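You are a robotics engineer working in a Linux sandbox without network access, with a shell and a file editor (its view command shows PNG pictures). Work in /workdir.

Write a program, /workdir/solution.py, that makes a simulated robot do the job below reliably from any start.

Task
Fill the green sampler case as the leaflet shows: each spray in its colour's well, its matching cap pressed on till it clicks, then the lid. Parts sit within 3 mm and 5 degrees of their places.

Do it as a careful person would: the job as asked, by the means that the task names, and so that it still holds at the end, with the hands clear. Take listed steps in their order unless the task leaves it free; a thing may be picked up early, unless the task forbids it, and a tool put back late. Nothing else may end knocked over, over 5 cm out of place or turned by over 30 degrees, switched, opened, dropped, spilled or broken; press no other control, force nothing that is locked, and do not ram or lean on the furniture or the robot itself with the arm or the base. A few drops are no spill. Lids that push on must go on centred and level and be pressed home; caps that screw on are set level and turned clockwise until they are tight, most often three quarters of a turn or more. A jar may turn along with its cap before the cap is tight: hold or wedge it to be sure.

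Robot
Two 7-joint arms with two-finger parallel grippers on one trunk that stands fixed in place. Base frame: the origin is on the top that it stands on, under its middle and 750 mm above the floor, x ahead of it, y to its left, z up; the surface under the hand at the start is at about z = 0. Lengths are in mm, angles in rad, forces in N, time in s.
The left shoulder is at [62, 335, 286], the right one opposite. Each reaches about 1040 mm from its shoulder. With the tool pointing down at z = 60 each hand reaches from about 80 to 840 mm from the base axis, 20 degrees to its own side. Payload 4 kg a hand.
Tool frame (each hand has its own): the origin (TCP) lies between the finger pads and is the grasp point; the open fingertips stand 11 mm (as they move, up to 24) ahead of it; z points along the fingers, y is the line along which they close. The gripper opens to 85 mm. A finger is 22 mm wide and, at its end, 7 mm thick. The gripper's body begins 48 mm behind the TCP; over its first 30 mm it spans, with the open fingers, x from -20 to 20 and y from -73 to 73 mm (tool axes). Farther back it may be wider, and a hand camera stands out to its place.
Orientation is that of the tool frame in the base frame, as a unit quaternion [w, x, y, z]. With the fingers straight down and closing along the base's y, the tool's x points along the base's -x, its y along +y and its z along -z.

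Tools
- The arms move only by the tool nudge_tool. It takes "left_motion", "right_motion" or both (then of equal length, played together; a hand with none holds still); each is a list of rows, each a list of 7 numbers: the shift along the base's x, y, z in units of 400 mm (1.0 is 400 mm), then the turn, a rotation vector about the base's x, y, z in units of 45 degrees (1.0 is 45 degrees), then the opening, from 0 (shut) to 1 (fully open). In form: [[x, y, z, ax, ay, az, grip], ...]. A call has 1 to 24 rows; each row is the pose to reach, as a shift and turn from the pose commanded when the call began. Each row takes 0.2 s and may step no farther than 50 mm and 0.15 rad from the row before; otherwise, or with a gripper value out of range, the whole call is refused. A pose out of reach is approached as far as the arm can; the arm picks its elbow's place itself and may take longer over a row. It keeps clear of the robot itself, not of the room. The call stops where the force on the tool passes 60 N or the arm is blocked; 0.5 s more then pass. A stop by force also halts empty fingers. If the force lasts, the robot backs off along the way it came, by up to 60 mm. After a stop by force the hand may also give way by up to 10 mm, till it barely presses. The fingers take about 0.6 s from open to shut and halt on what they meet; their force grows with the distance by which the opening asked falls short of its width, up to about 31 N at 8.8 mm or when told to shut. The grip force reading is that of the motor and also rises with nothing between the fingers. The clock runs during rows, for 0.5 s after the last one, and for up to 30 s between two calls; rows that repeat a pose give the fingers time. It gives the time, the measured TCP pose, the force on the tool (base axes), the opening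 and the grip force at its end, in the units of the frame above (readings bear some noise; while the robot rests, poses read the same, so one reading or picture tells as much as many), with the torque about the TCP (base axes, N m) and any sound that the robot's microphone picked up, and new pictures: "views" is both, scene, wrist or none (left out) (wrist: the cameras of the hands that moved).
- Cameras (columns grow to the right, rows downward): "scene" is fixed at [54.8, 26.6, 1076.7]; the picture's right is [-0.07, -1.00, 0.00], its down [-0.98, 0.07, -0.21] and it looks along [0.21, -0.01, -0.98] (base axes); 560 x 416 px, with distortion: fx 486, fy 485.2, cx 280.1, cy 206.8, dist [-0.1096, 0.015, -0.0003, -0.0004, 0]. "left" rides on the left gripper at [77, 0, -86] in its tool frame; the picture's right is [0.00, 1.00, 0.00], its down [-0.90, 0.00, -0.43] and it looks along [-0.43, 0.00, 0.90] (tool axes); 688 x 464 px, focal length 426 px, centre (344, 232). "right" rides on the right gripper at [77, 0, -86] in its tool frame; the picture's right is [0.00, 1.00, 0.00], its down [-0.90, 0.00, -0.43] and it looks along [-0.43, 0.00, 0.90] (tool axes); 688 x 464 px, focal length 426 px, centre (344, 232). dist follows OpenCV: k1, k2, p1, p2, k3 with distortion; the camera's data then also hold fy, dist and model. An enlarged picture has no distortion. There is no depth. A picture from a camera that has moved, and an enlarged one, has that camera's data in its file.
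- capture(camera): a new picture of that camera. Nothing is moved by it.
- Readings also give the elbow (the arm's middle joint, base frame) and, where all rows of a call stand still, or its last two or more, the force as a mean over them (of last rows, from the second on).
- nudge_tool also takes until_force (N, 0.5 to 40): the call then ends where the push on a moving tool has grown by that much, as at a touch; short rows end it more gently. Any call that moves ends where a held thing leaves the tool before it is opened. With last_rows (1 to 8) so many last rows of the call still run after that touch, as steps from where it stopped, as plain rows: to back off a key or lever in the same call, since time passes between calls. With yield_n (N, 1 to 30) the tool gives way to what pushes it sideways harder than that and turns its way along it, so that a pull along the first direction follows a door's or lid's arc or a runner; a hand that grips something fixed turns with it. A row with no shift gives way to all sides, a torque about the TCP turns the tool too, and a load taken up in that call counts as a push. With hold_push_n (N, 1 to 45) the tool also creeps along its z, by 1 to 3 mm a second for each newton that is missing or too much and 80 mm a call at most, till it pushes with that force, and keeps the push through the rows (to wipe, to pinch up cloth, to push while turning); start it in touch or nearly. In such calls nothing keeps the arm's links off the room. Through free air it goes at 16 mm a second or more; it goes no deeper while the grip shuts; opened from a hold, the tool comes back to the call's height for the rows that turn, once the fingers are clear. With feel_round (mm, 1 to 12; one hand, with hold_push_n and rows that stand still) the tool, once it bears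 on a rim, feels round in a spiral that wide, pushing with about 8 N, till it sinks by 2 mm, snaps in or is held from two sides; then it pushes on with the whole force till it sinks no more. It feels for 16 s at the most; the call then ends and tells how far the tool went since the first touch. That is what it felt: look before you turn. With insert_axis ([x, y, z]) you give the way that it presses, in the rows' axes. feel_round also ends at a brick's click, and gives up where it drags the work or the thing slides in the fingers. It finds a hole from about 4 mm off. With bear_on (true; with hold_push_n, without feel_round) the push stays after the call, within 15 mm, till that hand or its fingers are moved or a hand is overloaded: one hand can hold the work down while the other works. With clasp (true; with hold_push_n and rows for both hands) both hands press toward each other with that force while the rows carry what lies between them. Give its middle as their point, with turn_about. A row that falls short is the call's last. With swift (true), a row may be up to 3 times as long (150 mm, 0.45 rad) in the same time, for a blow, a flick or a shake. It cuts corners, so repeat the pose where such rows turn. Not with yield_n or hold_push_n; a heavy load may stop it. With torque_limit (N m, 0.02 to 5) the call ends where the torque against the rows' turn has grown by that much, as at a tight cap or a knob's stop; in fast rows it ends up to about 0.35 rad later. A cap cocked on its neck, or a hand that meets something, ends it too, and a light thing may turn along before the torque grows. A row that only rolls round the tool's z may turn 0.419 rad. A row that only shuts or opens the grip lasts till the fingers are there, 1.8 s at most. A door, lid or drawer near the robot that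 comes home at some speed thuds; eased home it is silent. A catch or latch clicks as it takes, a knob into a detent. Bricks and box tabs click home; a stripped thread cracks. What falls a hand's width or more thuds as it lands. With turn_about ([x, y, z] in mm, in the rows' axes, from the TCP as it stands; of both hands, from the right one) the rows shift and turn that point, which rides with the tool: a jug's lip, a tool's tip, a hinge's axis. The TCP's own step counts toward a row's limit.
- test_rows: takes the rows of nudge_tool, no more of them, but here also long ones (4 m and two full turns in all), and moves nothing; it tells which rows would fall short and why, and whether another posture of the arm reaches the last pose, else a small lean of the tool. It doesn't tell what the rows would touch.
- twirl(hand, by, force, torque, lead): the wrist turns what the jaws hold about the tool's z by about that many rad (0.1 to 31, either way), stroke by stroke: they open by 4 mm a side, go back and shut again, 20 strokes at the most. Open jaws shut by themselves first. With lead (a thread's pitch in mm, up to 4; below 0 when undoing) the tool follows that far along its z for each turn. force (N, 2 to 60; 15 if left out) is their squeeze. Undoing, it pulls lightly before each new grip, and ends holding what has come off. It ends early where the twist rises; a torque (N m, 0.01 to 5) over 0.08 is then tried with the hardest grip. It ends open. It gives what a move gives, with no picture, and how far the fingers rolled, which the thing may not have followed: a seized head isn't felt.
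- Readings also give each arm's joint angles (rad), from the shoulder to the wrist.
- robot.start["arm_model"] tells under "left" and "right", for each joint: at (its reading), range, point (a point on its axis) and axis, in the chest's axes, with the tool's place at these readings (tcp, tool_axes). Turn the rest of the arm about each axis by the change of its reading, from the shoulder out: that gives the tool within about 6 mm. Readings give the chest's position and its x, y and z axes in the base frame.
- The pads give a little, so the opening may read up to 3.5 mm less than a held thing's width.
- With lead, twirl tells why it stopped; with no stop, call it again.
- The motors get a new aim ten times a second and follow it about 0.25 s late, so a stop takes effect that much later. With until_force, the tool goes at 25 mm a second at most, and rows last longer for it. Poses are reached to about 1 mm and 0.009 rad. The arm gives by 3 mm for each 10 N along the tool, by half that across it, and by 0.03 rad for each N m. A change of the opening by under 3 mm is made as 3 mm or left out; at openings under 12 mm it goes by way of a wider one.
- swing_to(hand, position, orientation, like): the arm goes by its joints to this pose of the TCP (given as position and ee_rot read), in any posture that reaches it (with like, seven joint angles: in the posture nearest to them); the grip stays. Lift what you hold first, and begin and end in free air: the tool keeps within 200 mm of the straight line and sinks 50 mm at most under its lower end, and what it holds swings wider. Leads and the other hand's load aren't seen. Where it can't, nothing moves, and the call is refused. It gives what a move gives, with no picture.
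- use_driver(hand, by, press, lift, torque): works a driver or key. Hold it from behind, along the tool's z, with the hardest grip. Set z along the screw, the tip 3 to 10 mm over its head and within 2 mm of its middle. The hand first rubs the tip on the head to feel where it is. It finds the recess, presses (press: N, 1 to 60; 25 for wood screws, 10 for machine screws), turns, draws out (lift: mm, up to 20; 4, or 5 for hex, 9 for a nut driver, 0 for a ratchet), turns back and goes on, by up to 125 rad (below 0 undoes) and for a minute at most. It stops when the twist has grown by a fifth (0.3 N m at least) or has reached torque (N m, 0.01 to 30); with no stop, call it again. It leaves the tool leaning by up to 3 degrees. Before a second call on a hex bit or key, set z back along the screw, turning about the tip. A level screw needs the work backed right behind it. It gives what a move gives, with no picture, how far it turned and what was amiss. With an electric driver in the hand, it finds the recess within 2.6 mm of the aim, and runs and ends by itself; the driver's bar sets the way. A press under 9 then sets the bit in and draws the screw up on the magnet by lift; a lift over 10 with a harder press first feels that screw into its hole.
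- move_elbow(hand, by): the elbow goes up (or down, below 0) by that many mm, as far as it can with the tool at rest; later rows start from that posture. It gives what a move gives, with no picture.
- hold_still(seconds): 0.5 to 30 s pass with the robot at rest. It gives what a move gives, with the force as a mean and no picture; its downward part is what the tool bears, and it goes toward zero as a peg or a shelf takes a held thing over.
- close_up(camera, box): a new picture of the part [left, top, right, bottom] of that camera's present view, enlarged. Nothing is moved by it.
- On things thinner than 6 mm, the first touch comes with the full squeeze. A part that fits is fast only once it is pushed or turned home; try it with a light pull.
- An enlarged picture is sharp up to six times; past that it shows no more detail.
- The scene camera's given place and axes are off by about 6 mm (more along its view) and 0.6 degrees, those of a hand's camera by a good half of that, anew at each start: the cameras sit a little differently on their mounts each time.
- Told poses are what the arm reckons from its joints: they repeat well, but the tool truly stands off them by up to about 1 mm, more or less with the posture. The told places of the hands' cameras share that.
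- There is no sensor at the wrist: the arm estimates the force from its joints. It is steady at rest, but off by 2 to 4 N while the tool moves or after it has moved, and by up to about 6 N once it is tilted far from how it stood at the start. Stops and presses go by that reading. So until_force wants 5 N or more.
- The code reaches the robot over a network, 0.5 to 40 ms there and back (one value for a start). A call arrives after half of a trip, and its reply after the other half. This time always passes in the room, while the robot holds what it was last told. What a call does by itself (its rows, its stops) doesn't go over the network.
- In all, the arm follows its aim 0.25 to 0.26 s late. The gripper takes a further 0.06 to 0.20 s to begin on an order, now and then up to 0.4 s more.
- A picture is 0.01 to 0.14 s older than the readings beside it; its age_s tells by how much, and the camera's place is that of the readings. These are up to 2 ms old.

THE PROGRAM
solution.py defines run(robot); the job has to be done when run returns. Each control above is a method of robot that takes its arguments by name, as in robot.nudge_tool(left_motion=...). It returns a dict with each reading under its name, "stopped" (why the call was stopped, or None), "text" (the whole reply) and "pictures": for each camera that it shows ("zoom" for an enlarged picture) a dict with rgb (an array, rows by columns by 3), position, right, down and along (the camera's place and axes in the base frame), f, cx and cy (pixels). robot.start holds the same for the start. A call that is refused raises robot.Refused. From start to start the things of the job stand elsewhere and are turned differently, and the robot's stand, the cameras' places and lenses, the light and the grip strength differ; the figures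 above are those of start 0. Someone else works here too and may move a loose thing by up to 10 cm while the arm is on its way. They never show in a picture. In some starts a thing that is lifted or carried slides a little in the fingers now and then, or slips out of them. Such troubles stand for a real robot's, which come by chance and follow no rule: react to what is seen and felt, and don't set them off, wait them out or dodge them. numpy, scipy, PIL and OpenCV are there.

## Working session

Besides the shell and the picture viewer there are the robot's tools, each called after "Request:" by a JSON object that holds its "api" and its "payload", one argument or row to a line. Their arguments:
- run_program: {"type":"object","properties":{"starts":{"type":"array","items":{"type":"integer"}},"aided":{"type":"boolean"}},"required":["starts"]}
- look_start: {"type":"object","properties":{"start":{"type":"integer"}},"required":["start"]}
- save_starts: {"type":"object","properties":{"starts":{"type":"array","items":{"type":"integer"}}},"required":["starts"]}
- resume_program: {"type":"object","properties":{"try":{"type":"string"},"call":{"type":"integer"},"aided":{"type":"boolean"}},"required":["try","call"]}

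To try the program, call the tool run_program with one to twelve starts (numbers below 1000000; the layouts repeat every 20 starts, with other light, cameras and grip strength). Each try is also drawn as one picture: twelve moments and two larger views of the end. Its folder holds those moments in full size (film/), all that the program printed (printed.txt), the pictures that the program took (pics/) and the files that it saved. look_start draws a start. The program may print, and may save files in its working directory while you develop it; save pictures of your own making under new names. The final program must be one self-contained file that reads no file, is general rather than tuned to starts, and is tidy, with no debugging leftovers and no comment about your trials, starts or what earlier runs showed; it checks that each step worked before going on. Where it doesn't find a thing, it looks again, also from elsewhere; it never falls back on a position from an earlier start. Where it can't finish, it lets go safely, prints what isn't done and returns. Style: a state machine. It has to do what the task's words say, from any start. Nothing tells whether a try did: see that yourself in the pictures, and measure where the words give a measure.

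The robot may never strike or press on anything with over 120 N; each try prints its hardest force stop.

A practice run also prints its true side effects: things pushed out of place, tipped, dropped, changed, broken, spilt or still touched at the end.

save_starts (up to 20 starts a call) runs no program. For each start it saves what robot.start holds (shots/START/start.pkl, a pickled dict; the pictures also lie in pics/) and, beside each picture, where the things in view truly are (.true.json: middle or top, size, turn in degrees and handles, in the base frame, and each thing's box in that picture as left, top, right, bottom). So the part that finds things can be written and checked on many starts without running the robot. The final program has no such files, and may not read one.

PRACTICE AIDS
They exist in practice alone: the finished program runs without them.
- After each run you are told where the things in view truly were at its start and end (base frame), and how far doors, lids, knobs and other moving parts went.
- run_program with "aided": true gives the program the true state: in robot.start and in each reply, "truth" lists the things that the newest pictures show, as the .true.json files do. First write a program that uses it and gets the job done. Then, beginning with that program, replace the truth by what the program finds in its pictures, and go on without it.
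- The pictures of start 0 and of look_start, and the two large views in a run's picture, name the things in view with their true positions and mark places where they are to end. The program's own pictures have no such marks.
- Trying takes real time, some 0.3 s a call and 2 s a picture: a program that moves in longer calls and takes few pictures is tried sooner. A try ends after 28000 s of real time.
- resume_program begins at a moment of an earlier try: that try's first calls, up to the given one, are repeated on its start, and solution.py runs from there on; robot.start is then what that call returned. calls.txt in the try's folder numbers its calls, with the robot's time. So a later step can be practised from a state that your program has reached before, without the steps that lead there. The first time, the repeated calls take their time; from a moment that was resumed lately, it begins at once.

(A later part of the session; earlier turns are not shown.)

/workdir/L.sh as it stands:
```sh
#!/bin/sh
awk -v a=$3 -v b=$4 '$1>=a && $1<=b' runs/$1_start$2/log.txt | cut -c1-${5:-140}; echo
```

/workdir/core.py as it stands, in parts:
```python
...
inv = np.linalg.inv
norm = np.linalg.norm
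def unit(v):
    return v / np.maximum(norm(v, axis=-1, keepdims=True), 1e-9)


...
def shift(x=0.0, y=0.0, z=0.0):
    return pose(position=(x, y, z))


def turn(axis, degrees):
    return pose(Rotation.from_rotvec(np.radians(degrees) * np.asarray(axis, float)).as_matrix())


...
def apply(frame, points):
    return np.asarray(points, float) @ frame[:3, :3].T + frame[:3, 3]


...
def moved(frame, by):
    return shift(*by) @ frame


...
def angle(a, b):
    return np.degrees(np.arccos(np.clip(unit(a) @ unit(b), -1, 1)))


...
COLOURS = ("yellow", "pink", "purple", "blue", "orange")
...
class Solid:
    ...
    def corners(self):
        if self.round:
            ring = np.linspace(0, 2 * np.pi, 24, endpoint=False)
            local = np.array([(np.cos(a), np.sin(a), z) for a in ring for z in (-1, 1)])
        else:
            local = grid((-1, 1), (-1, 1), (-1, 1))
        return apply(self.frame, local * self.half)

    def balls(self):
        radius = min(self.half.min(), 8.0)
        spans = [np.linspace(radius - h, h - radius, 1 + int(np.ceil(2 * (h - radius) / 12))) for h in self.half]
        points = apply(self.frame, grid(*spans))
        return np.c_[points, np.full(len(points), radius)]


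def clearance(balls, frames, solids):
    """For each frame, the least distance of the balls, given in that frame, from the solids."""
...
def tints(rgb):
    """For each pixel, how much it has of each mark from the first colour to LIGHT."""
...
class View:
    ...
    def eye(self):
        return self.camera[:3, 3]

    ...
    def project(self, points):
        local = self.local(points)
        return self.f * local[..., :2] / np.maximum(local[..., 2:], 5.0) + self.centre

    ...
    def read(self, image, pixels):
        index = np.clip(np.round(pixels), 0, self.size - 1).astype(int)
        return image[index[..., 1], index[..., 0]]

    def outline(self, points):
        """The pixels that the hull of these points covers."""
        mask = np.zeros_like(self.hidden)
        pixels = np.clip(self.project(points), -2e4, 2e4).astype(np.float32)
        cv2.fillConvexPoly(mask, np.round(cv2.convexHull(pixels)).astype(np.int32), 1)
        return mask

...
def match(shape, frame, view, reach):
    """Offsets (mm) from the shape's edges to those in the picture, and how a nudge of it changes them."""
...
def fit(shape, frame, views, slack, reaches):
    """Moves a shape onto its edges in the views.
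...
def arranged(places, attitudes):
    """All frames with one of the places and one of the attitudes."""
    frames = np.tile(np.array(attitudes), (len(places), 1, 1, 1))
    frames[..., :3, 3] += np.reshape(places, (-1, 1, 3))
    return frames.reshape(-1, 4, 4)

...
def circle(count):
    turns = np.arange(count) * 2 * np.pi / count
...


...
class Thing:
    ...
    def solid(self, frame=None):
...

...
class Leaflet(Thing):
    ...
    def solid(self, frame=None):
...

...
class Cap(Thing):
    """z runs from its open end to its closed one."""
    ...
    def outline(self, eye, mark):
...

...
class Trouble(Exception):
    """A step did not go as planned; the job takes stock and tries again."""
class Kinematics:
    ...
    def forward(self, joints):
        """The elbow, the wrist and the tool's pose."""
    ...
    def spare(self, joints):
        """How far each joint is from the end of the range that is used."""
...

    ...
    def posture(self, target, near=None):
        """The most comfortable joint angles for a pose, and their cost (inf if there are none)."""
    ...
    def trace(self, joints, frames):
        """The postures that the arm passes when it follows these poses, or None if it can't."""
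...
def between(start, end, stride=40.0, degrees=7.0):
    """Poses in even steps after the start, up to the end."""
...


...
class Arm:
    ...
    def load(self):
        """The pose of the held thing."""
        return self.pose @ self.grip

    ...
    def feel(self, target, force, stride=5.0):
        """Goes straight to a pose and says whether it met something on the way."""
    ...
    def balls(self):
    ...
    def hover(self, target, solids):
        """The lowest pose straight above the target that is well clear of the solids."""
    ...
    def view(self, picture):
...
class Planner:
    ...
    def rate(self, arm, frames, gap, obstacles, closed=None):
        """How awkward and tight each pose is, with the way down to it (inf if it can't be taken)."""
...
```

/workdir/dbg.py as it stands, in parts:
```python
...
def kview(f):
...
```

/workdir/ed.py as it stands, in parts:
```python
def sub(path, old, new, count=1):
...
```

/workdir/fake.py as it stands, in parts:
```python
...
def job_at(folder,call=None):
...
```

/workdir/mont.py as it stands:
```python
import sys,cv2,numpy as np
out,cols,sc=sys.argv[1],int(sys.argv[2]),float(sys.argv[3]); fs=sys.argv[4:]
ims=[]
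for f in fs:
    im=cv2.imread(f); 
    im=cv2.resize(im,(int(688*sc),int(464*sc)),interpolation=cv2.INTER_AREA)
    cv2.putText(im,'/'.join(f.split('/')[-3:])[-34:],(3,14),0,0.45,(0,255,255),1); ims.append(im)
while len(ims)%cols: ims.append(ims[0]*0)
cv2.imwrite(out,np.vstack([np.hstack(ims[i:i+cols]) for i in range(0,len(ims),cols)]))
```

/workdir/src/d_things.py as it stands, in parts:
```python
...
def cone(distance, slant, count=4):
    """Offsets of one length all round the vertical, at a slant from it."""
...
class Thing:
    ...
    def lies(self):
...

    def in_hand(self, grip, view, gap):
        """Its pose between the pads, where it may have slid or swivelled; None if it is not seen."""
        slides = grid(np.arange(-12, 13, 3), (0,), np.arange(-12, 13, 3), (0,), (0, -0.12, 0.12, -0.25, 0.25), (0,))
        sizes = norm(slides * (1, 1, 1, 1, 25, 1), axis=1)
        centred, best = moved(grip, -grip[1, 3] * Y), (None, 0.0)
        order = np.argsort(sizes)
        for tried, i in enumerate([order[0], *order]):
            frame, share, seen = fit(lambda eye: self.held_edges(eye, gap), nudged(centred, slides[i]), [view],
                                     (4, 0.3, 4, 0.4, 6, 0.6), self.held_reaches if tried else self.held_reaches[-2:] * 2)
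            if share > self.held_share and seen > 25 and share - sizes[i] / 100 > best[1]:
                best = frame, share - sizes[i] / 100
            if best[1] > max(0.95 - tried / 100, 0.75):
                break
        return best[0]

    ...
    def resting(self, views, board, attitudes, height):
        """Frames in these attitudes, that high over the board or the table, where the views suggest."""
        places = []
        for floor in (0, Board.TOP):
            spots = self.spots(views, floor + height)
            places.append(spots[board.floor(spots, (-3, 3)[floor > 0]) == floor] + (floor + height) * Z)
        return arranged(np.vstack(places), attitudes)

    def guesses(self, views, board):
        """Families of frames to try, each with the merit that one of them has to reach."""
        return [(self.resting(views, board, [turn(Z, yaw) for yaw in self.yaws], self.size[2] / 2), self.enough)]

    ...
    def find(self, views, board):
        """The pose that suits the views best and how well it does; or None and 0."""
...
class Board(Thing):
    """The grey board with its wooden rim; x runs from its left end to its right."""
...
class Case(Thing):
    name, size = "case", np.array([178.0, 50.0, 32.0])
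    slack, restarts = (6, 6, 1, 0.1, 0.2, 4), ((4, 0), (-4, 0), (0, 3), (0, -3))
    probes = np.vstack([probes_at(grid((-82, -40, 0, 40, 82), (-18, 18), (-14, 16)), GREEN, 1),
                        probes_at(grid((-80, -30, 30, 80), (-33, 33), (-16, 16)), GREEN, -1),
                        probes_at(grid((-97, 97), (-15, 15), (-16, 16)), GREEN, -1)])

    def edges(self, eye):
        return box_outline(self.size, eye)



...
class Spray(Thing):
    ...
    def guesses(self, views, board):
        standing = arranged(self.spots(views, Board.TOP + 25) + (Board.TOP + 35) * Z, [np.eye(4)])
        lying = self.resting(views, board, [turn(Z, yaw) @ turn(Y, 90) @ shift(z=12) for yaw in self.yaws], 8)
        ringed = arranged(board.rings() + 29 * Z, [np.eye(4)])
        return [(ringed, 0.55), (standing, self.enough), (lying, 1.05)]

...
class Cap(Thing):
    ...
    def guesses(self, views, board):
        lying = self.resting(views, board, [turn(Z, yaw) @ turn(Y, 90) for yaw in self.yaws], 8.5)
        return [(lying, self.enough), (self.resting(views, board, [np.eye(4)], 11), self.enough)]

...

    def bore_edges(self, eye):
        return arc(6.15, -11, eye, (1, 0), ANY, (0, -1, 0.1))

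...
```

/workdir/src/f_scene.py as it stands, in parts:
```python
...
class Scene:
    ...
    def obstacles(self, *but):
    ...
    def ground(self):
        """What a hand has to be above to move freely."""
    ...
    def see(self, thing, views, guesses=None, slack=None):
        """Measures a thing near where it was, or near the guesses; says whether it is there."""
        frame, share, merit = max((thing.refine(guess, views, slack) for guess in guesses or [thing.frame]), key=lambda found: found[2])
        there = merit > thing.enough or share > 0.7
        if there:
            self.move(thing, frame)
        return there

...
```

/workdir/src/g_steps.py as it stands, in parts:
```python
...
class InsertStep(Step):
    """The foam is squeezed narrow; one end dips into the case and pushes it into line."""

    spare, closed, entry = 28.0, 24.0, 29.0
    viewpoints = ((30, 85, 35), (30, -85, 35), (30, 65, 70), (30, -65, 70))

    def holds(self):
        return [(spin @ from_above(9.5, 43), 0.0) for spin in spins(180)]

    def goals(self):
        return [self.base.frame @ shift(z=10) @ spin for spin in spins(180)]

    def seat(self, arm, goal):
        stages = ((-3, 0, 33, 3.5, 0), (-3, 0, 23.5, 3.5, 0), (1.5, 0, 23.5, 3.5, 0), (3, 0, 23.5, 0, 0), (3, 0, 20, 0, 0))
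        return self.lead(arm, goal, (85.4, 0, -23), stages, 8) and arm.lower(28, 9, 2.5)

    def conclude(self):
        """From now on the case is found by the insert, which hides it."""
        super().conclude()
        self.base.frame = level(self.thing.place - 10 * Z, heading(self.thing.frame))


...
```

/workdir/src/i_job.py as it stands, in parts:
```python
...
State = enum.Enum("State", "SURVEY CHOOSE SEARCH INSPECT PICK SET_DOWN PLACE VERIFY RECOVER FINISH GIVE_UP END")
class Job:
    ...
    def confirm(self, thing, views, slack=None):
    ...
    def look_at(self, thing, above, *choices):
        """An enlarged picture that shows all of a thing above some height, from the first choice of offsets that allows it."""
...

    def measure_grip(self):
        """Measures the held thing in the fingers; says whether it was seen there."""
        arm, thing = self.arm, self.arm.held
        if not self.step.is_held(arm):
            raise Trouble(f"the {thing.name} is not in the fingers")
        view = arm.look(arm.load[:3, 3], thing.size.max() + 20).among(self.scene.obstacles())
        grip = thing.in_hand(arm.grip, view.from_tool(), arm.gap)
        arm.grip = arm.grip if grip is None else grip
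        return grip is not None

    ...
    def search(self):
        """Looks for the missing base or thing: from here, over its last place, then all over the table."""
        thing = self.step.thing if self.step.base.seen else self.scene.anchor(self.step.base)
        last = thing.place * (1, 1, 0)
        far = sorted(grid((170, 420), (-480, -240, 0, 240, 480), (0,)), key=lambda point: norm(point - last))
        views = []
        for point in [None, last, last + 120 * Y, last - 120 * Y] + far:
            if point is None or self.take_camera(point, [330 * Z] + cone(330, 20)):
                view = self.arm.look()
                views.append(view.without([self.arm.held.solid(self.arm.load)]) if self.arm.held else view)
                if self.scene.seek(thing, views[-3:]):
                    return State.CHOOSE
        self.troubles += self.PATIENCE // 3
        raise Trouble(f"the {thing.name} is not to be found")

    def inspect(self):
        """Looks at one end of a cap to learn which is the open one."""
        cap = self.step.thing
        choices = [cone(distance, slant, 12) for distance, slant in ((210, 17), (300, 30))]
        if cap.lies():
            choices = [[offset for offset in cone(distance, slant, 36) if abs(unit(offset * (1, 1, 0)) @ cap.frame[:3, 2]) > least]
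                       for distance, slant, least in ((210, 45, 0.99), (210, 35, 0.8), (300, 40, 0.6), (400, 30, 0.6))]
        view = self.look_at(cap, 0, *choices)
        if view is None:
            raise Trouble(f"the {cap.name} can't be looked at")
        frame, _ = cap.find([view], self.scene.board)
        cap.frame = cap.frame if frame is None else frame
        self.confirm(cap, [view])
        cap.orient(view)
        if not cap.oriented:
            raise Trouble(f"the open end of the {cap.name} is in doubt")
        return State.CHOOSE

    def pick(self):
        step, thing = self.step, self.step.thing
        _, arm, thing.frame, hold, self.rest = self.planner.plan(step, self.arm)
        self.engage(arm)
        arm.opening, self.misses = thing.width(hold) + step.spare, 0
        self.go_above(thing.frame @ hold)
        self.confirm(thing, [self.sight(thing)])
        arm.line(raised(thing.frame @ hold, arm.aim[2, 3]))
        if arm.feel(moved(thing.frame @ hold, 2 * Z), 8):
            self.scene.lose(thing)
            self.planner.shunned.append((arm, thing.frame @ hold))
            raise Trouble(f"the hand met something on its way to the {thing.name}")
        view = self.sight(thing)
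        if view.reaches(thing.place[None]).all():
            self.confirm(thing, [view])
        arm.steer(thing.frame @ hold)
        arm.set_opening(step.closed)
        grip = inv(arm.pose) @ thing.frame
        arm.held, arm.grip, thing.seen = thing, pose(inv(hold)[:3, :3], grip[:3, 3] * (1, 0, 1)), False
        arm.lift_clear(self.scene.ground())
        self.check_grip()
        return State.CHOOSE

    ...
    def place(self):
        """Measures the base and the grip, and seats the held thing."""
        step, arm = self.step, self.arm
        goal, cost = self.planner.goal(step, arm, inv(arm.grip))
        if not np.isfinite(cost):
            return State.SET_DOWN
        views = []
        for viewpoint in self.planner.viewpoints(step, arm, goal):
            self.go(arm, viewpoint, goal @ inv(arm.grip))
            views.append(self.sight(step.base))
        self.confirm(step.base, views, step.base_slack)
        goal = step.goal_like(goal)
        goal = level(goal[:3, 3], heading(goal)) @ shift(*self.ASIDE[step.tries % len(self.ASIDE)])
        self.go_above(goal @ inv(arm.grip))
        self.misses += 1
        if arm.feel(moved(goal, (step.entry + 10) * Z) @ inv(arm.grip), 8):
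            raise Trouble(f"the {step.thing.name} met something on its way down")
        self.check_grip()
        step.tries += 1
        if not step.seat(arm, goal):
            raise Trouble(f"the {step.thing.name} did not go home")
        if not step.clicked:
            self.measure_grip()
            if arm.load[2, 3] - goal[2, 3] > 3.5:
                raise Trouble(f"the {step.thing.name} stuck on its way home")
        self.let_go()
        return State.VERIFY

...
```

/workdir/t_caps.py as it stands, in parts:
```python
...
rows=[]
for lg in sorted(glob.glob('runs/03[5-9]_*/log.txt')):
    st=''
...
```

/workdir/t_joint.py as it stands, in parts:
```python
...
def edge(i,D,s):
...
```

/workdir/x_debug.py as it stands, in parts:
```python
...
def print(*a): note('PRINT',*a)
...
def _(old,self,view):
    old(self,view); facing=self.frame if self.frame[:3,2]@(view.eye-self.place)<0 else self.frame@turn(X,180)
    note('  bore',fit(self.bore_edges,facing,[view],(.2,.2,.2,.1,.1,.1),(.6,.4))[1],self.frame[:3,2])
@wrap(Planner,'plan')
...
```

View /workdir/my/m.png

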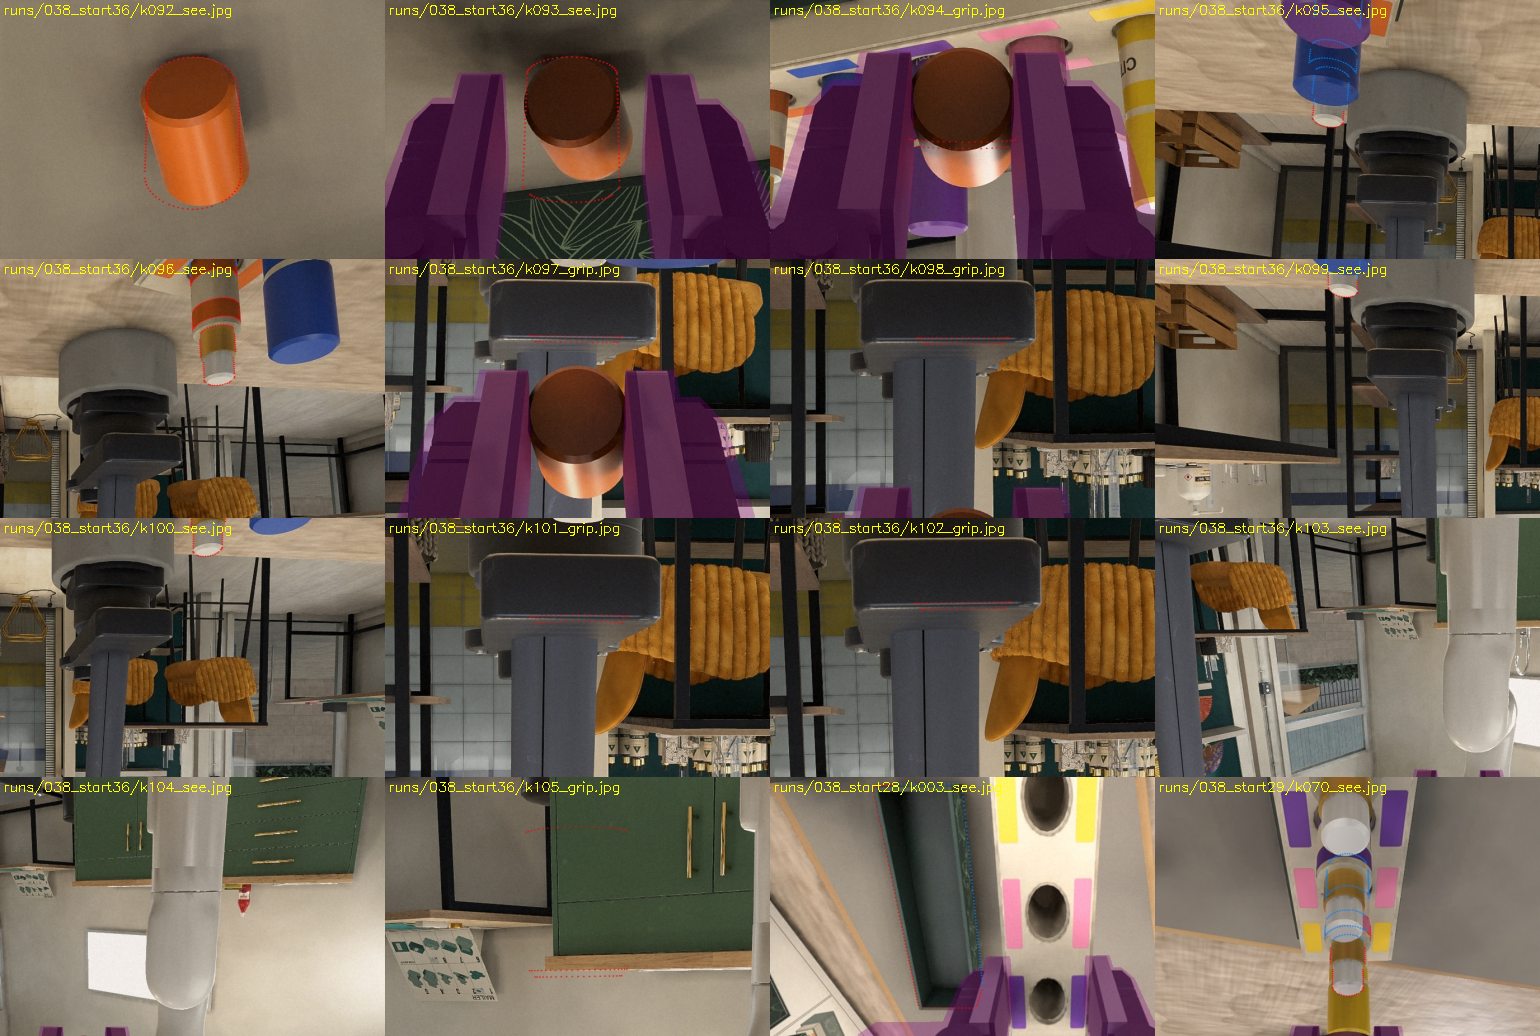

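```bash
cd /workdir && for s in 22 28 29 32 20; do grep -B3 "in doubt" runs/038_start$s/log.txt | grep -E "see|bore" | cut -c1-110 | head -4; done; ./L.sh 038 22 690 730; ./L.sh 038 28 487 580; cat t_trav.py; ls runs/038*/travel*
```

```text
665   see blue cap 0.99 1.31 [-0.  -0.3 -0.3  0.1 -0.   0. ] err [ 0.2  0.  -0.4] k091
665   bore 0.19 [0.2 1.  0. ]
670   see blue cap 0.99 1.30 [-0.  -0.2 -0.2  0.1 -0.   0. ] err [ 0.1 -0.1 -0.2] k092
670   bore 0.14 [0.2 1.  0. ]
487   see pink cap 0.97 1.66 [-0.   0.  -0.   0.1  0.1 -0.1] err [ 0.7  0.4 -0.6] k067
487   bore 0.00 [ 0.6 -0.8 -0. ]
757   see blue cap 0.96 1.27 [-0.  -0.2 -0.2 -0.   0.   0. ] err [ 0.5 -0.5 -1.1] k104
757   bore 0.26 [ 0.1  1.  -0. ]
763   see blue cap 0.95 1.27 [-0.  -0.2 -0.2 -0.   0.  -0. ] err [ 0.4 -0.4 -1. ] k105
763   bore 0.19 [ 0.1  1.  -0. ]
717   see purple cap 0.86 1.50 [ 0.2 -0.1 -0.2  0.1 -0.   0.1] err [ 0.2  0.  -1.3] k086
717   bore 0.00 [0.5 0.9 0. ]
830   see orange cap 0.91 1.52 [-0.   0.  -0.1  0.   0.  -0. ] err [-0.4 -0.7 -0.9] k110
830   bore 0.49 [ 1.  -0.1 -0. ]
690 INSPECT blue cap #367
692   see blue cap 0.98 1.30 [-0.  -0.2 -0.2  0.1 -0.   0. ] err [-0.1 -0.1 -0.3] k096
692   bore 0.16 [0.2 1.  0. ]
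692 PICK blue cap #369
692   plan left lean 42 3.49  cpu 1
706   see blue cap 0.85 1.65 [ 0.2 -0.9  0.1  0.  -0.  -0. ] err [ 0.1 -1.  -0.2] k097
711   see blue cap 0.67 1.42 [-0.2 -0.  -0.   0.1 -0.   0.4] err [-0.  -1.1 -0.2] k098
716   grip 1.00 62 [ 0.   0.  -0.7  0.1  0.4 -0.1] 16.30 err [ 0.1 -0.1 -0.6] k099
716 PLACE blue cap #381
728 PRINT Trouble: the left arm finds no free way.
728 RECOVER blue cap #384

487   see pink cap 0.97 1.66 [-0.   0.  -0.   0.1  0.1 -0.1] err [ 0.7  0.4 -0.6] k067
487   bore 0.00 [ 0.6 -0.8 -0. ]
487 PRINT Trouble: the open end of the pink cap is in doubt.
487 RECOVER pink cap #256
490 INSPECT pink cap #258
502   see pink cap 0.98 1.35 [ 1.3 -1.6 -0.1 -0.  -0.   0.4] err [ 2.1 -1.3 -0.6] k068
502   bore 0.98 [-0.6  0.8  0. ]
502 PICK pink cap #264
502   plan left lean 90 1.16 rest [360.  120.   17.5] [0.5 0.9 0. ] cpu 1
520   see pink cap 1.00 1.62 [-0.7  0.7 -0.1 -0.1 -0.1  0. ] err [ 0.7 -0.  -1.1] k069
525   see pink cap 0.96 1.37 [ 0.1  0.  -0.1  0.   0.  -0.1] err [ 0.8  0.  -1.2] k070
530   grip 0.93 57 [ 0.8  0.1 -2.7 -0.   0.5 -0.1] 16.50 err [0.1 1.5 0.1] k071
530 SET_DOWN pink cap #275
546   grip 0.88 56 [ 0.8 -0.1 -0.9  0.   0.6  0.2] 16.50 err [0.9 2.4 0.9] k072
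557   see pink cap 1.00 1.62 [ 0.1 -2.4 -0.3 -0.1  0.1  0.4] err [ 0.1  0.6 -0.8] k073
557 PICK pink cap #284
557   plan left lean 35 1.45  cpu 1
565   see pink cap 1.00 1.75 [-1.5 -1.   0.2  0.1 -0.1 -0.1] err [-1.4 -0.4 -0.6] k074
571   see pink cap 0.92 1.57 [ 0.2 -0.2 -0.1  0.  -0.  -0.4] err [-1.3 -0.6 -0.7] k075
576   grip 0.94 65 [-0.2  0.  -0.1  0.1 -0.2 -0.2] 16.80 err [-0.2 -0.5 -0.4] k076
576 PLACE pink cap #294
576 PRINT Trouble: the left arm finds no free way.
576 RECOVER pink cap #294
577   grip 0.97 64 [ 0.  -0.  -0.   0.   0.1 -0.1] 16.80 err [-0.2 -0.5 -0.4] k077
577 PLACE pink cap #296
577 PRINT Trouble: the left arm finds no free way.
577 RECOVER pink cap #296
579   grip 0.95 65 [ 0.   0.  -0.  -0.  -0.1  0. ] 16.80 err [-0.2 -0.5 -0.4] k078
579 PLACE pink cap #298
579 PRINT Trouble: the left arm finds no free way.
579 RECOVER pink cap #298

from fake import *
import sys
d=pickle.load(open(sys.argv[1],'rb')); job=job_for(0); job.link.readings.update(d['readings']); a=job.arms[d['name']=='right']; a.aim=d['aim']
a.held={t.name:t for t in job.scene.parts}.get(d['held']); a.grip=d['grip']; S=[Solid(*s) for s in d['solids']]; T=d['target']; m=a.model
print('joints',a.joints,'spare',m.spare(a.joints),'aim',a.aim[:3,3],a.aim[:3,2],'target',T[:3,3],T[:3,2])
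o,c=m.solutions(a.aim); i=np.argmin(norm(o-a.joints,axis=1)); print('nearest',o[i],c[i],i%56,'best',m.posture(T,a.joints))
print('trace',m.trace(a.joints,between(a.aim,T)) is not None,'clear',clearance(a.balls(),[a.aim,T],S),'links',[(i,round(x)) for i,s in enumerate(S) if (x:=clearance(m.link_balls(a.joints),np.eye(4),[s])[0])<50],len(S))
print('exits',[e[0][:3,3] for e in a.lifts(a.aim,a.joints,S)],'entries',[e[0][:3,3] for e in a.lifts(T,m.posture(T,a.joints)[0],S)])
runs/038_start22/travel727.pkl
runs/038_start22/travel742.pkl
runs/038_start22/travel756.pkl
runs/038_start22/travel770.pkl
runs/038_start27/travel625.pkl
runs/038_start28/travel575.pkl
runs/038_start28/travel577.pkl
runs/038_start28/travel579.pkl
runs/038_start28/travel581.pkl
runs/038_start28/travel582.pkl
runs/038_start28/travel584.pkl
runs/038_start28/travel586.pkl
runs/038_start28/travel595.pkl
```

```bash
cd /workdir && sed -i 's/^import sys/import sys; np.set_printoptions(precision=2,suppress=True,linewidth=200)/' t_trav.py; for f in 038_start22/travel727 038_start27/travel625 038_start28/travel575 038_start28/travel595; do echo $f; python3 t_trav.py runs/$f.pkl; done; python3 mont.py my/m.png 3 0.6 runs/038_start22/k09[16]*.jpg runs/038_start28/k067*.jpg runs/038_start29/k104*.jpg runs/038_start32/k086*.jpg runs/038_start20/k110*.jpg runs/038_start37/k078*.jpg runs/038_start28/k016*.jpg runs/038_start24/k060*.jpg
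```

```text
038_start22/travel727
joints [ 0.26  0.93 -0.27  1.15  2.77 -1.53  2.28] spare [2.54 1.02 2.53 1.04 0.04 0.36 0.53] aim [438.91   1.08 165.79] [-0.59 -0.32 -0.74] target [387.17  98.26 165.54] [-0.59 -0.32 -0.74]
nearest [ 0.28  0.93 -0.26  1.15  2.76 -1.54  2.28] 0.8551136291218843 26 best (array([ 0.04,  0.78, -0.39,  1.51, -0.28,  1.4 , -0.76]), np.float64(0.474769187134699))
trace True clear [14.42 52.89] links [] 36
exits [array([438.91,   1.08, 265.79]), array([419.53,  82.97, 219.81])] entries [array([387.17,  98.26, 165.54]), array([387.17,  98.26, 205.54]), array([387.17,  98.26, 265.54]), array([387.17,  98.26, 345.54]), array([383.97, 166.04, 239.  ]), array([380.77, 233.81, 312.46])]
038_start27/travel625
joints [ 0.1  -0.03  0.58  1.81  0.02  1.35  0.47] spare [2.7  1.92 2.23 0.64 2.79 0.54 2.34] aim [329.94 469.94 330.06] [ 0. -0. -1.] target [188.68 -64.32 124.51] [ 0.06  0.62 -0.78]
nearest [ 0.56 -0.03  1.    1.8   0.02  1.36  0.43] 0.22689280275926282 21 best (array([ 1.69,  1.02,  0.66,  1.21, -0.23,  1.66, -2.55]), np.float64(1.3357644183325668))
trace False clear [60.  17.3] links [] 37
exits [array([329.94, 469.94, 330.06]), array([329.94, 469.94, 370.06]), array([329.94, 469.94, 430.06]), array([352.13, 372.43, 330.03]), array([374.33, 274.93, 330.01])] entries [array([234.08,  10.26, 173.27]), array([279.47,  84.84, 222.03])]
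038_start28/travel575
joints [-0.74  1.73 -1.76  1.88  0.87  1.26  1.02] spare [2.07 0.22 1.04 0.57 1.94 0.64 1.78] aim [364.6 127.3 125.1] [-0.41 -0.71 -0.57] target [267.45  -5.71 167.07] [ 0.13  0.56 -0.82]
nearest [-0.75  1.31 -1.34  1.91  0.36  0.94  1.51] 0.9599310885968813 55 best (array([ 1.03,  0.76, -0.4 ,  1.44,  0.49,  1.59,  0.25]), np.float64(0.28248848557200446))
trace True clear [19.04 53.24] links [] 36
exits [] entries [array([267.45,  -5.71, 167.07]), array([267.45,  -5.71, 207.07]), array([267.45,  -5.71, 267.07]), array([302.25,  73.36, 217.45]), array([337.05, 152.42, 267.82])]
038_start28/travel595
joints [-0.74  1.74 -1.75  1.89  0.88  1.25  1.03] spare [2.06 0.21 1.05 0.57 1.93 0.64 1.78] aim [364.6 127.1 120.6] [-0.41 -0.71 -0.57] target [330. 470. 330.] [-0.  0. -1.]
nearest [-0.75  1.31 -1.33  1.91  0.37  0.93  1.51] 0.9599310885968813 55 best (array([-2.  ,  0.18, -1.75,  1.8 ,  0.18,  1.38,  0.21]), np.float64(0.25059008882494394))
trace True clear [16. 60.] links [] 37
exits [] entries [array([330., 470., 330.]), array([330., 470., 370.]), array([330., 470., 430.]), array([352.16, 372.49, 330.  ]), array([374.32, 274.97, 330.  ])]
```

View /workdir/my/m.png

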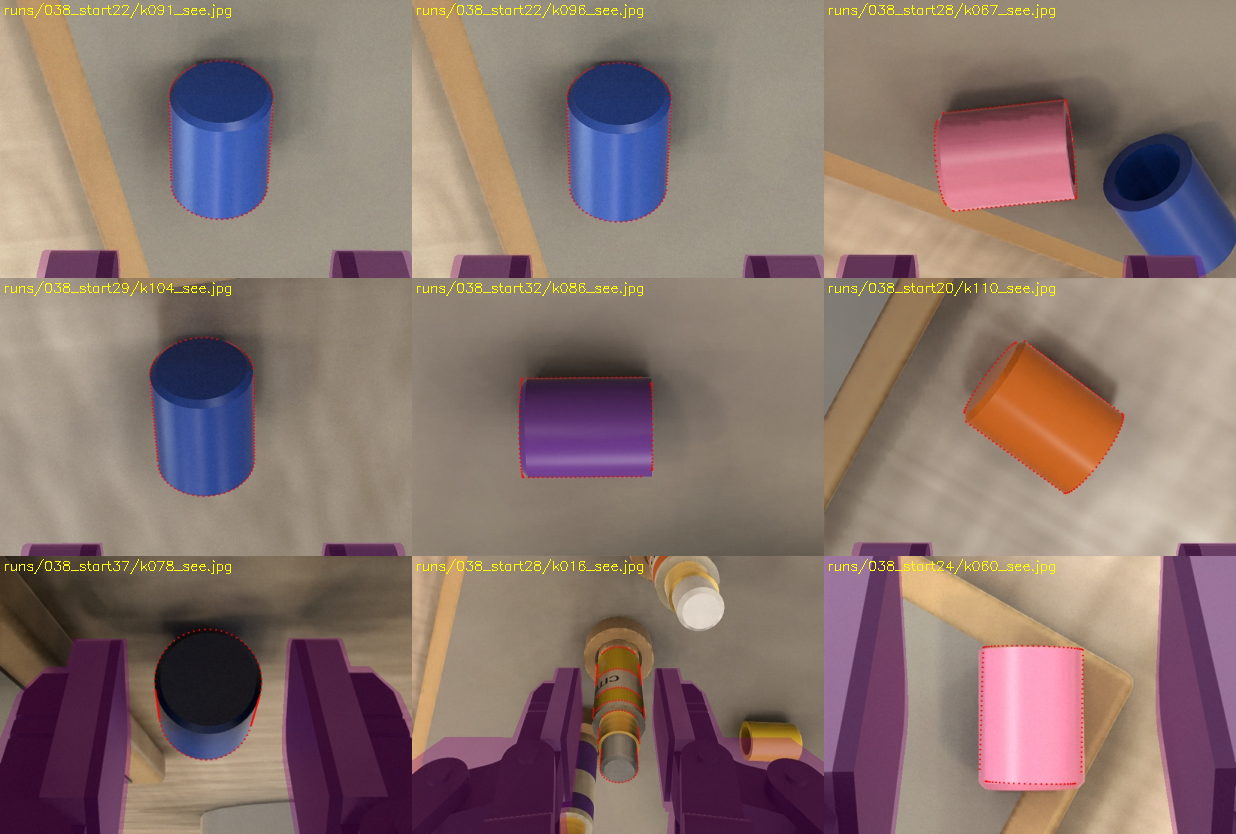

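```bash
cd /workdir && cat > t_bore.py <<'E'
import re,glob,sys,numpy as np
from core import *
from dbg import kview
np.set_printoptions(precision=2,suppress=True,linewidth=200)
def bore(view,facing):
    im=cv2.GaussianBlur(view.rgb,(0,0),1.0)
    a,b=(np.mean([view.read(im,view.project(apply(facing,(r+d)*circle(96)-11*Z))) for d in (-.2,0,.2)],0).reshape(12,8,3).mean(1) for r in (5.3,6.9))
    c=norm(a-b,axis=1)/(norm(a+b,axis=1)/2+15)
    return np.median(c),np.mean(c)
out=[]
for lg in sorted(glob.glob('runs/03[5-9]_*/log.txt')):
    L=open(lg).readlines()
    for l,n in zip(L,L[1:]):
        m=re.match(r'\d+ +see (\w+) cap (\S+) (\S+) \[(.*?)\] err \[(.*?)\] (k\d+)',l)
        if m and 'bore' in n and float(m[2])>0.62:
            f=glob.glob(lg[:-7]+m[6]+'*.pkl')[0]; v=kview(f); cap=Cap(COLOURS.index(m[1])); F=v.frame
            facing=F if F[:3,2]@(v.eye-F[:3,3])<0 else F@turn(X,180)
            facing=fit(cap.edges,facing,[v],cap.slack,(1,.6,.4))[0]
            a=angle(facing[:3,2],F[:3,3]-v.eye)
            if a<75: out.append((*bore(v,facing),float(n.split()[2]),a,f[5:-8],m[1]))
out.sort()
print(np.array([o[0] for o in out if o[2]<.5])); print(np.array([o[0] for o in out if o[2]>.5]))
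for o in out:
    if .04<o[0]<.2: print(np.array(o[:4]),*o[4:])
E
python3 t_bore.py; cat > t_cov.py <<'E'
exec(open('t_held.py').read().split('out=[]')[0].replace('03[6-9]','03[6-9]'))
out=[]
for f,name,sh,d,gap,err in rows:
    if 'cap' not in name: continue
    v=kview(f); th=T[name]; m=(v.outline(th.solid(v.frame).corners())>0)&(v.hidden==0)
    out.append((v.tints[m][:,th.mark].mean() if m.any() else 0,norm(err),f[5:-9],name))
np.set_printoptions(precision=2)
print(np.percentile([o[0] for o in out if o[1]<3.5],[0,1,3,10,50,90]))
for o in sorted(out):
    if o[0]<.3 or o[1]>5: print(round(float(o[0]),2),round(o[1],1),*o[2:])
E
python3 t_cov.py
```

```text
[0.01 0.01 0.02 0.02 0.02 0.02 0.02 0.02 0.02 0.02 0.02 0.02 0.02 0.02 0.02 0.02 0.02 0.02 0.02 0.02 0.02 0.02 0.03 0.03 0.03 0.03 0.03 0.03 0.03 0.03 0.03 0.03 0.03 0.03 0.03 0.03 0.04 0.04 0.04
 0.04 0.04 0.04 0.04 0.04 0.04 0.04 0.04 0.04 0.04 0.04 0.04 0.04 0.05 0.05 0.06 0.07 0.09]
[0.18 0.21 0.23 0.24 0.27 0.3  0.34 0.34 0.36 0.36 0.36 0.36 0.36 0.37 0.37 0.38 0.38 0.38 0.4  0.4  0.41 0.41 0.41 0.42 0.44 0.44 0.44 0.44 0.45 0.45 0.46 0.46 0.47 0.47 0.48 0.48 0.49 0.5  0.5
 0.51 0.51 0.52 0.53 0.53 0.53 0.54 0.55 0.55 0.56 0.57 0.57 0.58 0.59 0.61 0.62 0.66 0.71 0.79]
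[ 0.04  0.04  0.   44.23] 038_start22/k061 pink
[ 0.04  0.14  0.   44.9 ] 038_start29/k066 pink
[ 0.04  0.16  0.   44.96] 038_start27/k057 purple
[ 0.04  0.18  0.   45.31] 038_start27/k061 purple
[ 0.04  0.17  0.07 44.98] 037_start15/k082 blue
[ 0.04  0.14  0.   44.66] 037_start14/k042 yellow
[ 0.04  0.16  0.02 45.07] 038_start32/k042 yellow
[ 0.05  0.07  0.   44.55] 038_start32/k072 purple
[ 0.05  0.15  0.09 44.83] 038_start39/k042 yellow
[ 0.06  0.12  0.28 44.7 ] 038_start37/k081 blue
[ 0.07  0.12  0.28 44.78] 038_start37/k087 blue
[ 0.09  0.14  0.3  45.31] 038_start37/k090 blue
[ 0.18  0.28  0.93 57.92] 038_start28/k061 pink
[0.17 0.24 0.4  0.63 0.86 0.96]
0.0 84.5 038_start36/k102 orange cap
0.0 27.5 038_start36/k097 orange cap
0.0 50.8 038_start36/k098 orange cap
0.0 66.3 038_start36/k101 orange cap
0.0 84.1 038_start36/k105 orange cap
0.17 1.2 038_start32/k048 yellow cap
0.18 1.2 038_start33/k048 yellow cap
0.22 0.9 036_start4/k075 purple cap
0.22 1.1 038_start27/k072 purple cap
0.24 1.3 038_start36/k073 purple cap
0.25 1.1 036_start3/k074 purple cap
0.26 1.1 038_start32/k092 purple cap
0.29 1.1 037_start10/k079 purple cap
0.56 14.6 038_start36/k094 orange cap
0.72 5.9 036_start1/k080 blue cap
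0.79 5.4 037_start6/k093 orange cap
0.81 6.6 036_start8/k058 pink cap
0.85 7.4 036_start8/k062 pink cap
0.87 5.7 036_start8/k061 pink cap
0.87 5.1 036_start8/k073 pink cap
0.87 5.3 036_start8/k069 pink cap
0.88 7.6 037_start14/k080 blue cap
0.92 5.1 038_start32/k063 pink cap
```

```bash
cd /workdir && python3 - <<'E'
from ed import sub
import re
s=open('src/d_things.py').read()
i=s.index('    def bore_edges'); s=s[:i]+'''    def shows_in(self, view, frame):
        covered = view.outline(self.solid(frame).corners()) > view.hidden
        return view.tints[covered, self.mark].sum() > 0.08 * covered.sum()

    def bore_contrast(self, view, frame):
        """How much the view differs inside and outside of the bore's edge."""
        rgb = cv2.GaussianBlur(view.rgb, (0, 0), 1.5)
        inside, outside = (view.read(rgb, view.project(apply(frame, radius * circle(96) - 11 * Z))).reshape(12, 8, 3).mean(1)
                           for radius in (5.3, 6.9))
        return np.median(norm(inside - outside, axis=1) / (norm(inside + outside, axis=1) / 2 + 15))

    def orient(self, view):
        """Turns its frame the right way round, by whether the end that the view shows has a bore."""
        facing = self.frame if self.frame[:3, 2] @ (view.eye - self.place) < 0 else self.frame @ turn(X, 180)
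        facing, away = (fit(self.edges, frame, [view], self.slack, (1, 0.6, 0.4))[0] for frame in (facing, facing @ turn(X, 180)))
        contrast = self.bore_contrast(view, facing)
        self.frame = facing if contrast > 0.12 else away
        self.oriented = angle(facing[:3, 2], self.place - view.eye) < 75 and not 0.09 < contrast < 0.15
'''
open('src/d_things.py','w').write(s)
sub('d_things.py','''            if share > self.held_share and seen > 25 and share - sizes[i] / 100 > best[1]:''',
'''            if share > self.held_share and seen > 25 and share - sizes[i] / 100 > best[1] and self.shows_in(view, frame):''')
sub('d_things.py','''    def in_hand(self, grip, view, gap):''','''    def shows_in(self, _view, _frame):
        """Whether the view has its colour at that pose; edges that are marked by a colour need no such proof."""
        return True

    def in_hand(self, grip, view, gap):''')
sub('d_things.py','''        """Frames in these attitudes, that high over the board or the table, where the views suggest."""
        places = []
        for floor in (0, Board.TOP):
            spots = self.spots(views, floor + height)
            places.append(spots[board.floor(spots, (-3, 3)[floor > 0]) == floor] + (floor + height) * Z)
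        return arranged(np.vstack(places), attitudes)
''','''        """Frames in these attitudes, that high over the table and over the board, where the views suggest."""
        for floor, margin in ((0, -3), (Board.TOP, 3)):
            spots = self.spots(views, floor + height)
            yield arranged(spots[board.floor(spots, margin) == floor] + (floor + height) * Z, attitudes)
''')
sub('d_things.py','''        return [(self.resting(views, board, [turn(Z, yaw) for yaw in self.yaws], self.size[2] / 2), self.enough)]''',
'''        upright = self.resting(views, board, [turn(Z, yaw) for yaw in self.yaws], self.size[2] / 2)
        return [(frames, self.enough) for frames in upright]''')
sub('d_things.py','''(standing, self.enough), (lying, 1.05)]''','''(standing, self.enough)] + [(frames, 1.05) for frames in lying]''')
sub('d_things.py','''        return [(lying, self.enough), (self.resting(views, board, [np.eye(4)], 11), self.enough)]''',
'''        return [(frames, self.enough) for frames in (*lying, *self.resting(views, board, [np.eye(4)], 11))]''')
sub('d_things.py','''(6, 6, 1, 0.1, 0.2, 4), ((4, 0)''','''(6, 6, 0.4, 0.1, 0.2, 4), ((4, 0)''')
sub('f_scene.py','share > 0.7','share > 0.6')
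sub('g_steps.py','''    spare, closed, entry = 28.0, 24.0, 29.0''','''    spare, closed, entry, looks = 28.0, 24.0, 29.0, 2''')
s=open('src/i_job.py').read()
i=s.index('    def inspect'); j=s.index('    def pick')
s=s[:i]+'''    def inspect(self):
        """Looks at a cap from above, to learn how it lies, and at one end, to learn which is the open one."""
        cap = self.step.thing
        views = self.study(cap, [], [cone(distance, slant, 12) for distance, slant in ((210, 17), (300, 27))])
        if cap.lies():
            views = self.study(cap, views, [
                [offset for offset in cone(distance, slant, 36) if abs(unit(offset * (1, 1, 0)) @ cap.frame[:3, 2]) > least]
                for distance, slant, least in ((210, 45, 0.99), (210, 35, 0.8), (300, 40, 0.6), (400, 30, 0.6))])
        if views:
            cap.orient(views[-1])
        if not cap.oriented:
            raise Trouble(f"the open end of the {cap.name} is in doubt")
        return State.CHOOSE

'''+s[j:]
open('src/i_job.py','w').write(s)
sub('i_job.py','''    def measure_grip(self):''','''    def study(self, thing, views, choices):
        """Adds a close look to these views, if one can be had, and finds the thing anew in them."""
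        view = self.look_at(thing, 0, *choices)
        if view:
            views = views + [view]
            frame, _ = thing.find(views, self.scene.board)
            thing.frame = thing.frame if frame is None else frame
            self.confirm(thing, views)
        return views

    def measure_grip(self):''')
sub('i_job.py','''        views = []
        for viewpoint in''','''        self.misses, views = self.misses + 1, []
        for viewpoint in''')
sub('i_job.py','''        self.misses += 1
        if arm.feel(moved(goal''','''        if arm.feel(moved(goal''')
sub('../x_debug.py','''fit(self.bore_edges,facing,[view],(.2,.2,.2,.1,.1,.1),(.6,.4))[1]''','''self.bore_contrast(view,facing)''')
E
./build.sh; cat > t_vp.py <<'E'
from fake import *
np.set_printoptions(precision=2,suppress=True,linewidth=200)
job=job_at('038_start29',269); st=job.step; a=job.arm; P=job.planner; sc=job.scene
goal,c=P.goal(st,a,inv(a.grip)); print(c,goal[:3,3]); g=sc.ground(); h=a.hover(goal@inv(a.grip),g); print(h[:3,3],h[:3,2])
for x,y,up in st.viewpoints:
    f=a.hover(moved(h@shift(x,y),up*Z),g); j,c=a.model.posture(f); print((x,y,up),f[:3,3],P.rate(a,f,a.gap,sc.obstacles()),c,a.model.spare(j),clearance(a.balls(),f,sc.obstacles()),a.model.trace(j,between(f,moved(f,110*Z))) is not None)
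import glob
sw=[]
for d in sorted(glob.glob('runs/03[78]_*')):
    for k,s in pickle.load(open(d+'/snaps.pkl','rb')).items():
        for arm in job.arms:
            el,wr,_=arm.model.forward(np.array(s['readings'][arm.name+'_joint angles'])); way=unit(wr-arm.model.shoulder); up=unit(Z-way*way[2]); e=el-arm.model.shoulder
            sw.append(arm.side*np.degrees(np.arctan2(e@np.cross(up,way),e@up)))
print(np.percentile(sw,[0,.5,2,10,50,90,98,99.5,100]))
E
python3 t_vp.py
```

```text
0.6801247073190572 [325.53  60.92  94.54]
[340.43  65.58 143.88] [-0.56 -0.18 -0.81]
(0, 55, 25) [356.5   12.99 169.27] [inf] 0.30051813745841705 [2.25 1.03 2.46 0.97 2.77 0.18 2.25] [54.91] False
(0, -55, 25) [324.36 118.18 168.49] [inf] 0.7781517434376269 [2.04 0.89 2.49 0.65 2.7  0.06 2.11] [54.38] False
(0, 25, 45) [347.74  41.68 189.06] [inf] 0.56877243302722 [2.19 1.02 2.46 0.87 2.74 0.11 2.21] [60.] False
(0, -25, 45) [333.13  89.49 188.71] [inf] 0.781005794547777 [2.1  0.95 2.48 0.73 2.71 0.06 2.14] [60.] False
(0, 0, 10) [340.43  65.58 153.88] [inf] 0.3621946281248688 [2.15 0.95 2.48 0.85 2.74 0.16 2.19] [27.43] False
(0, 0, 60) [340.43  65.58 203.88] [inf] 0.8014383705187781 [2.14 1.   2.47 0.78 2.72 0.05 2.16] [60.] False
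[-44.03 -19.63 -12.09  -0.94   2.77  30.01  47.03  64.1  104.45]Traceback (most recent call last):
  File "<stdin>", line 85, in <module>
  File "/workdir/ed.py", line 3, in sub
    s=open(path).read(); assert old in s,(path,old); open(path,'w').write(s.replace(old,new,count))
      ~~~~^^^^^^
FileNotFoundError: [Errno 2] No such file or directory: '../x_debug.py'
```

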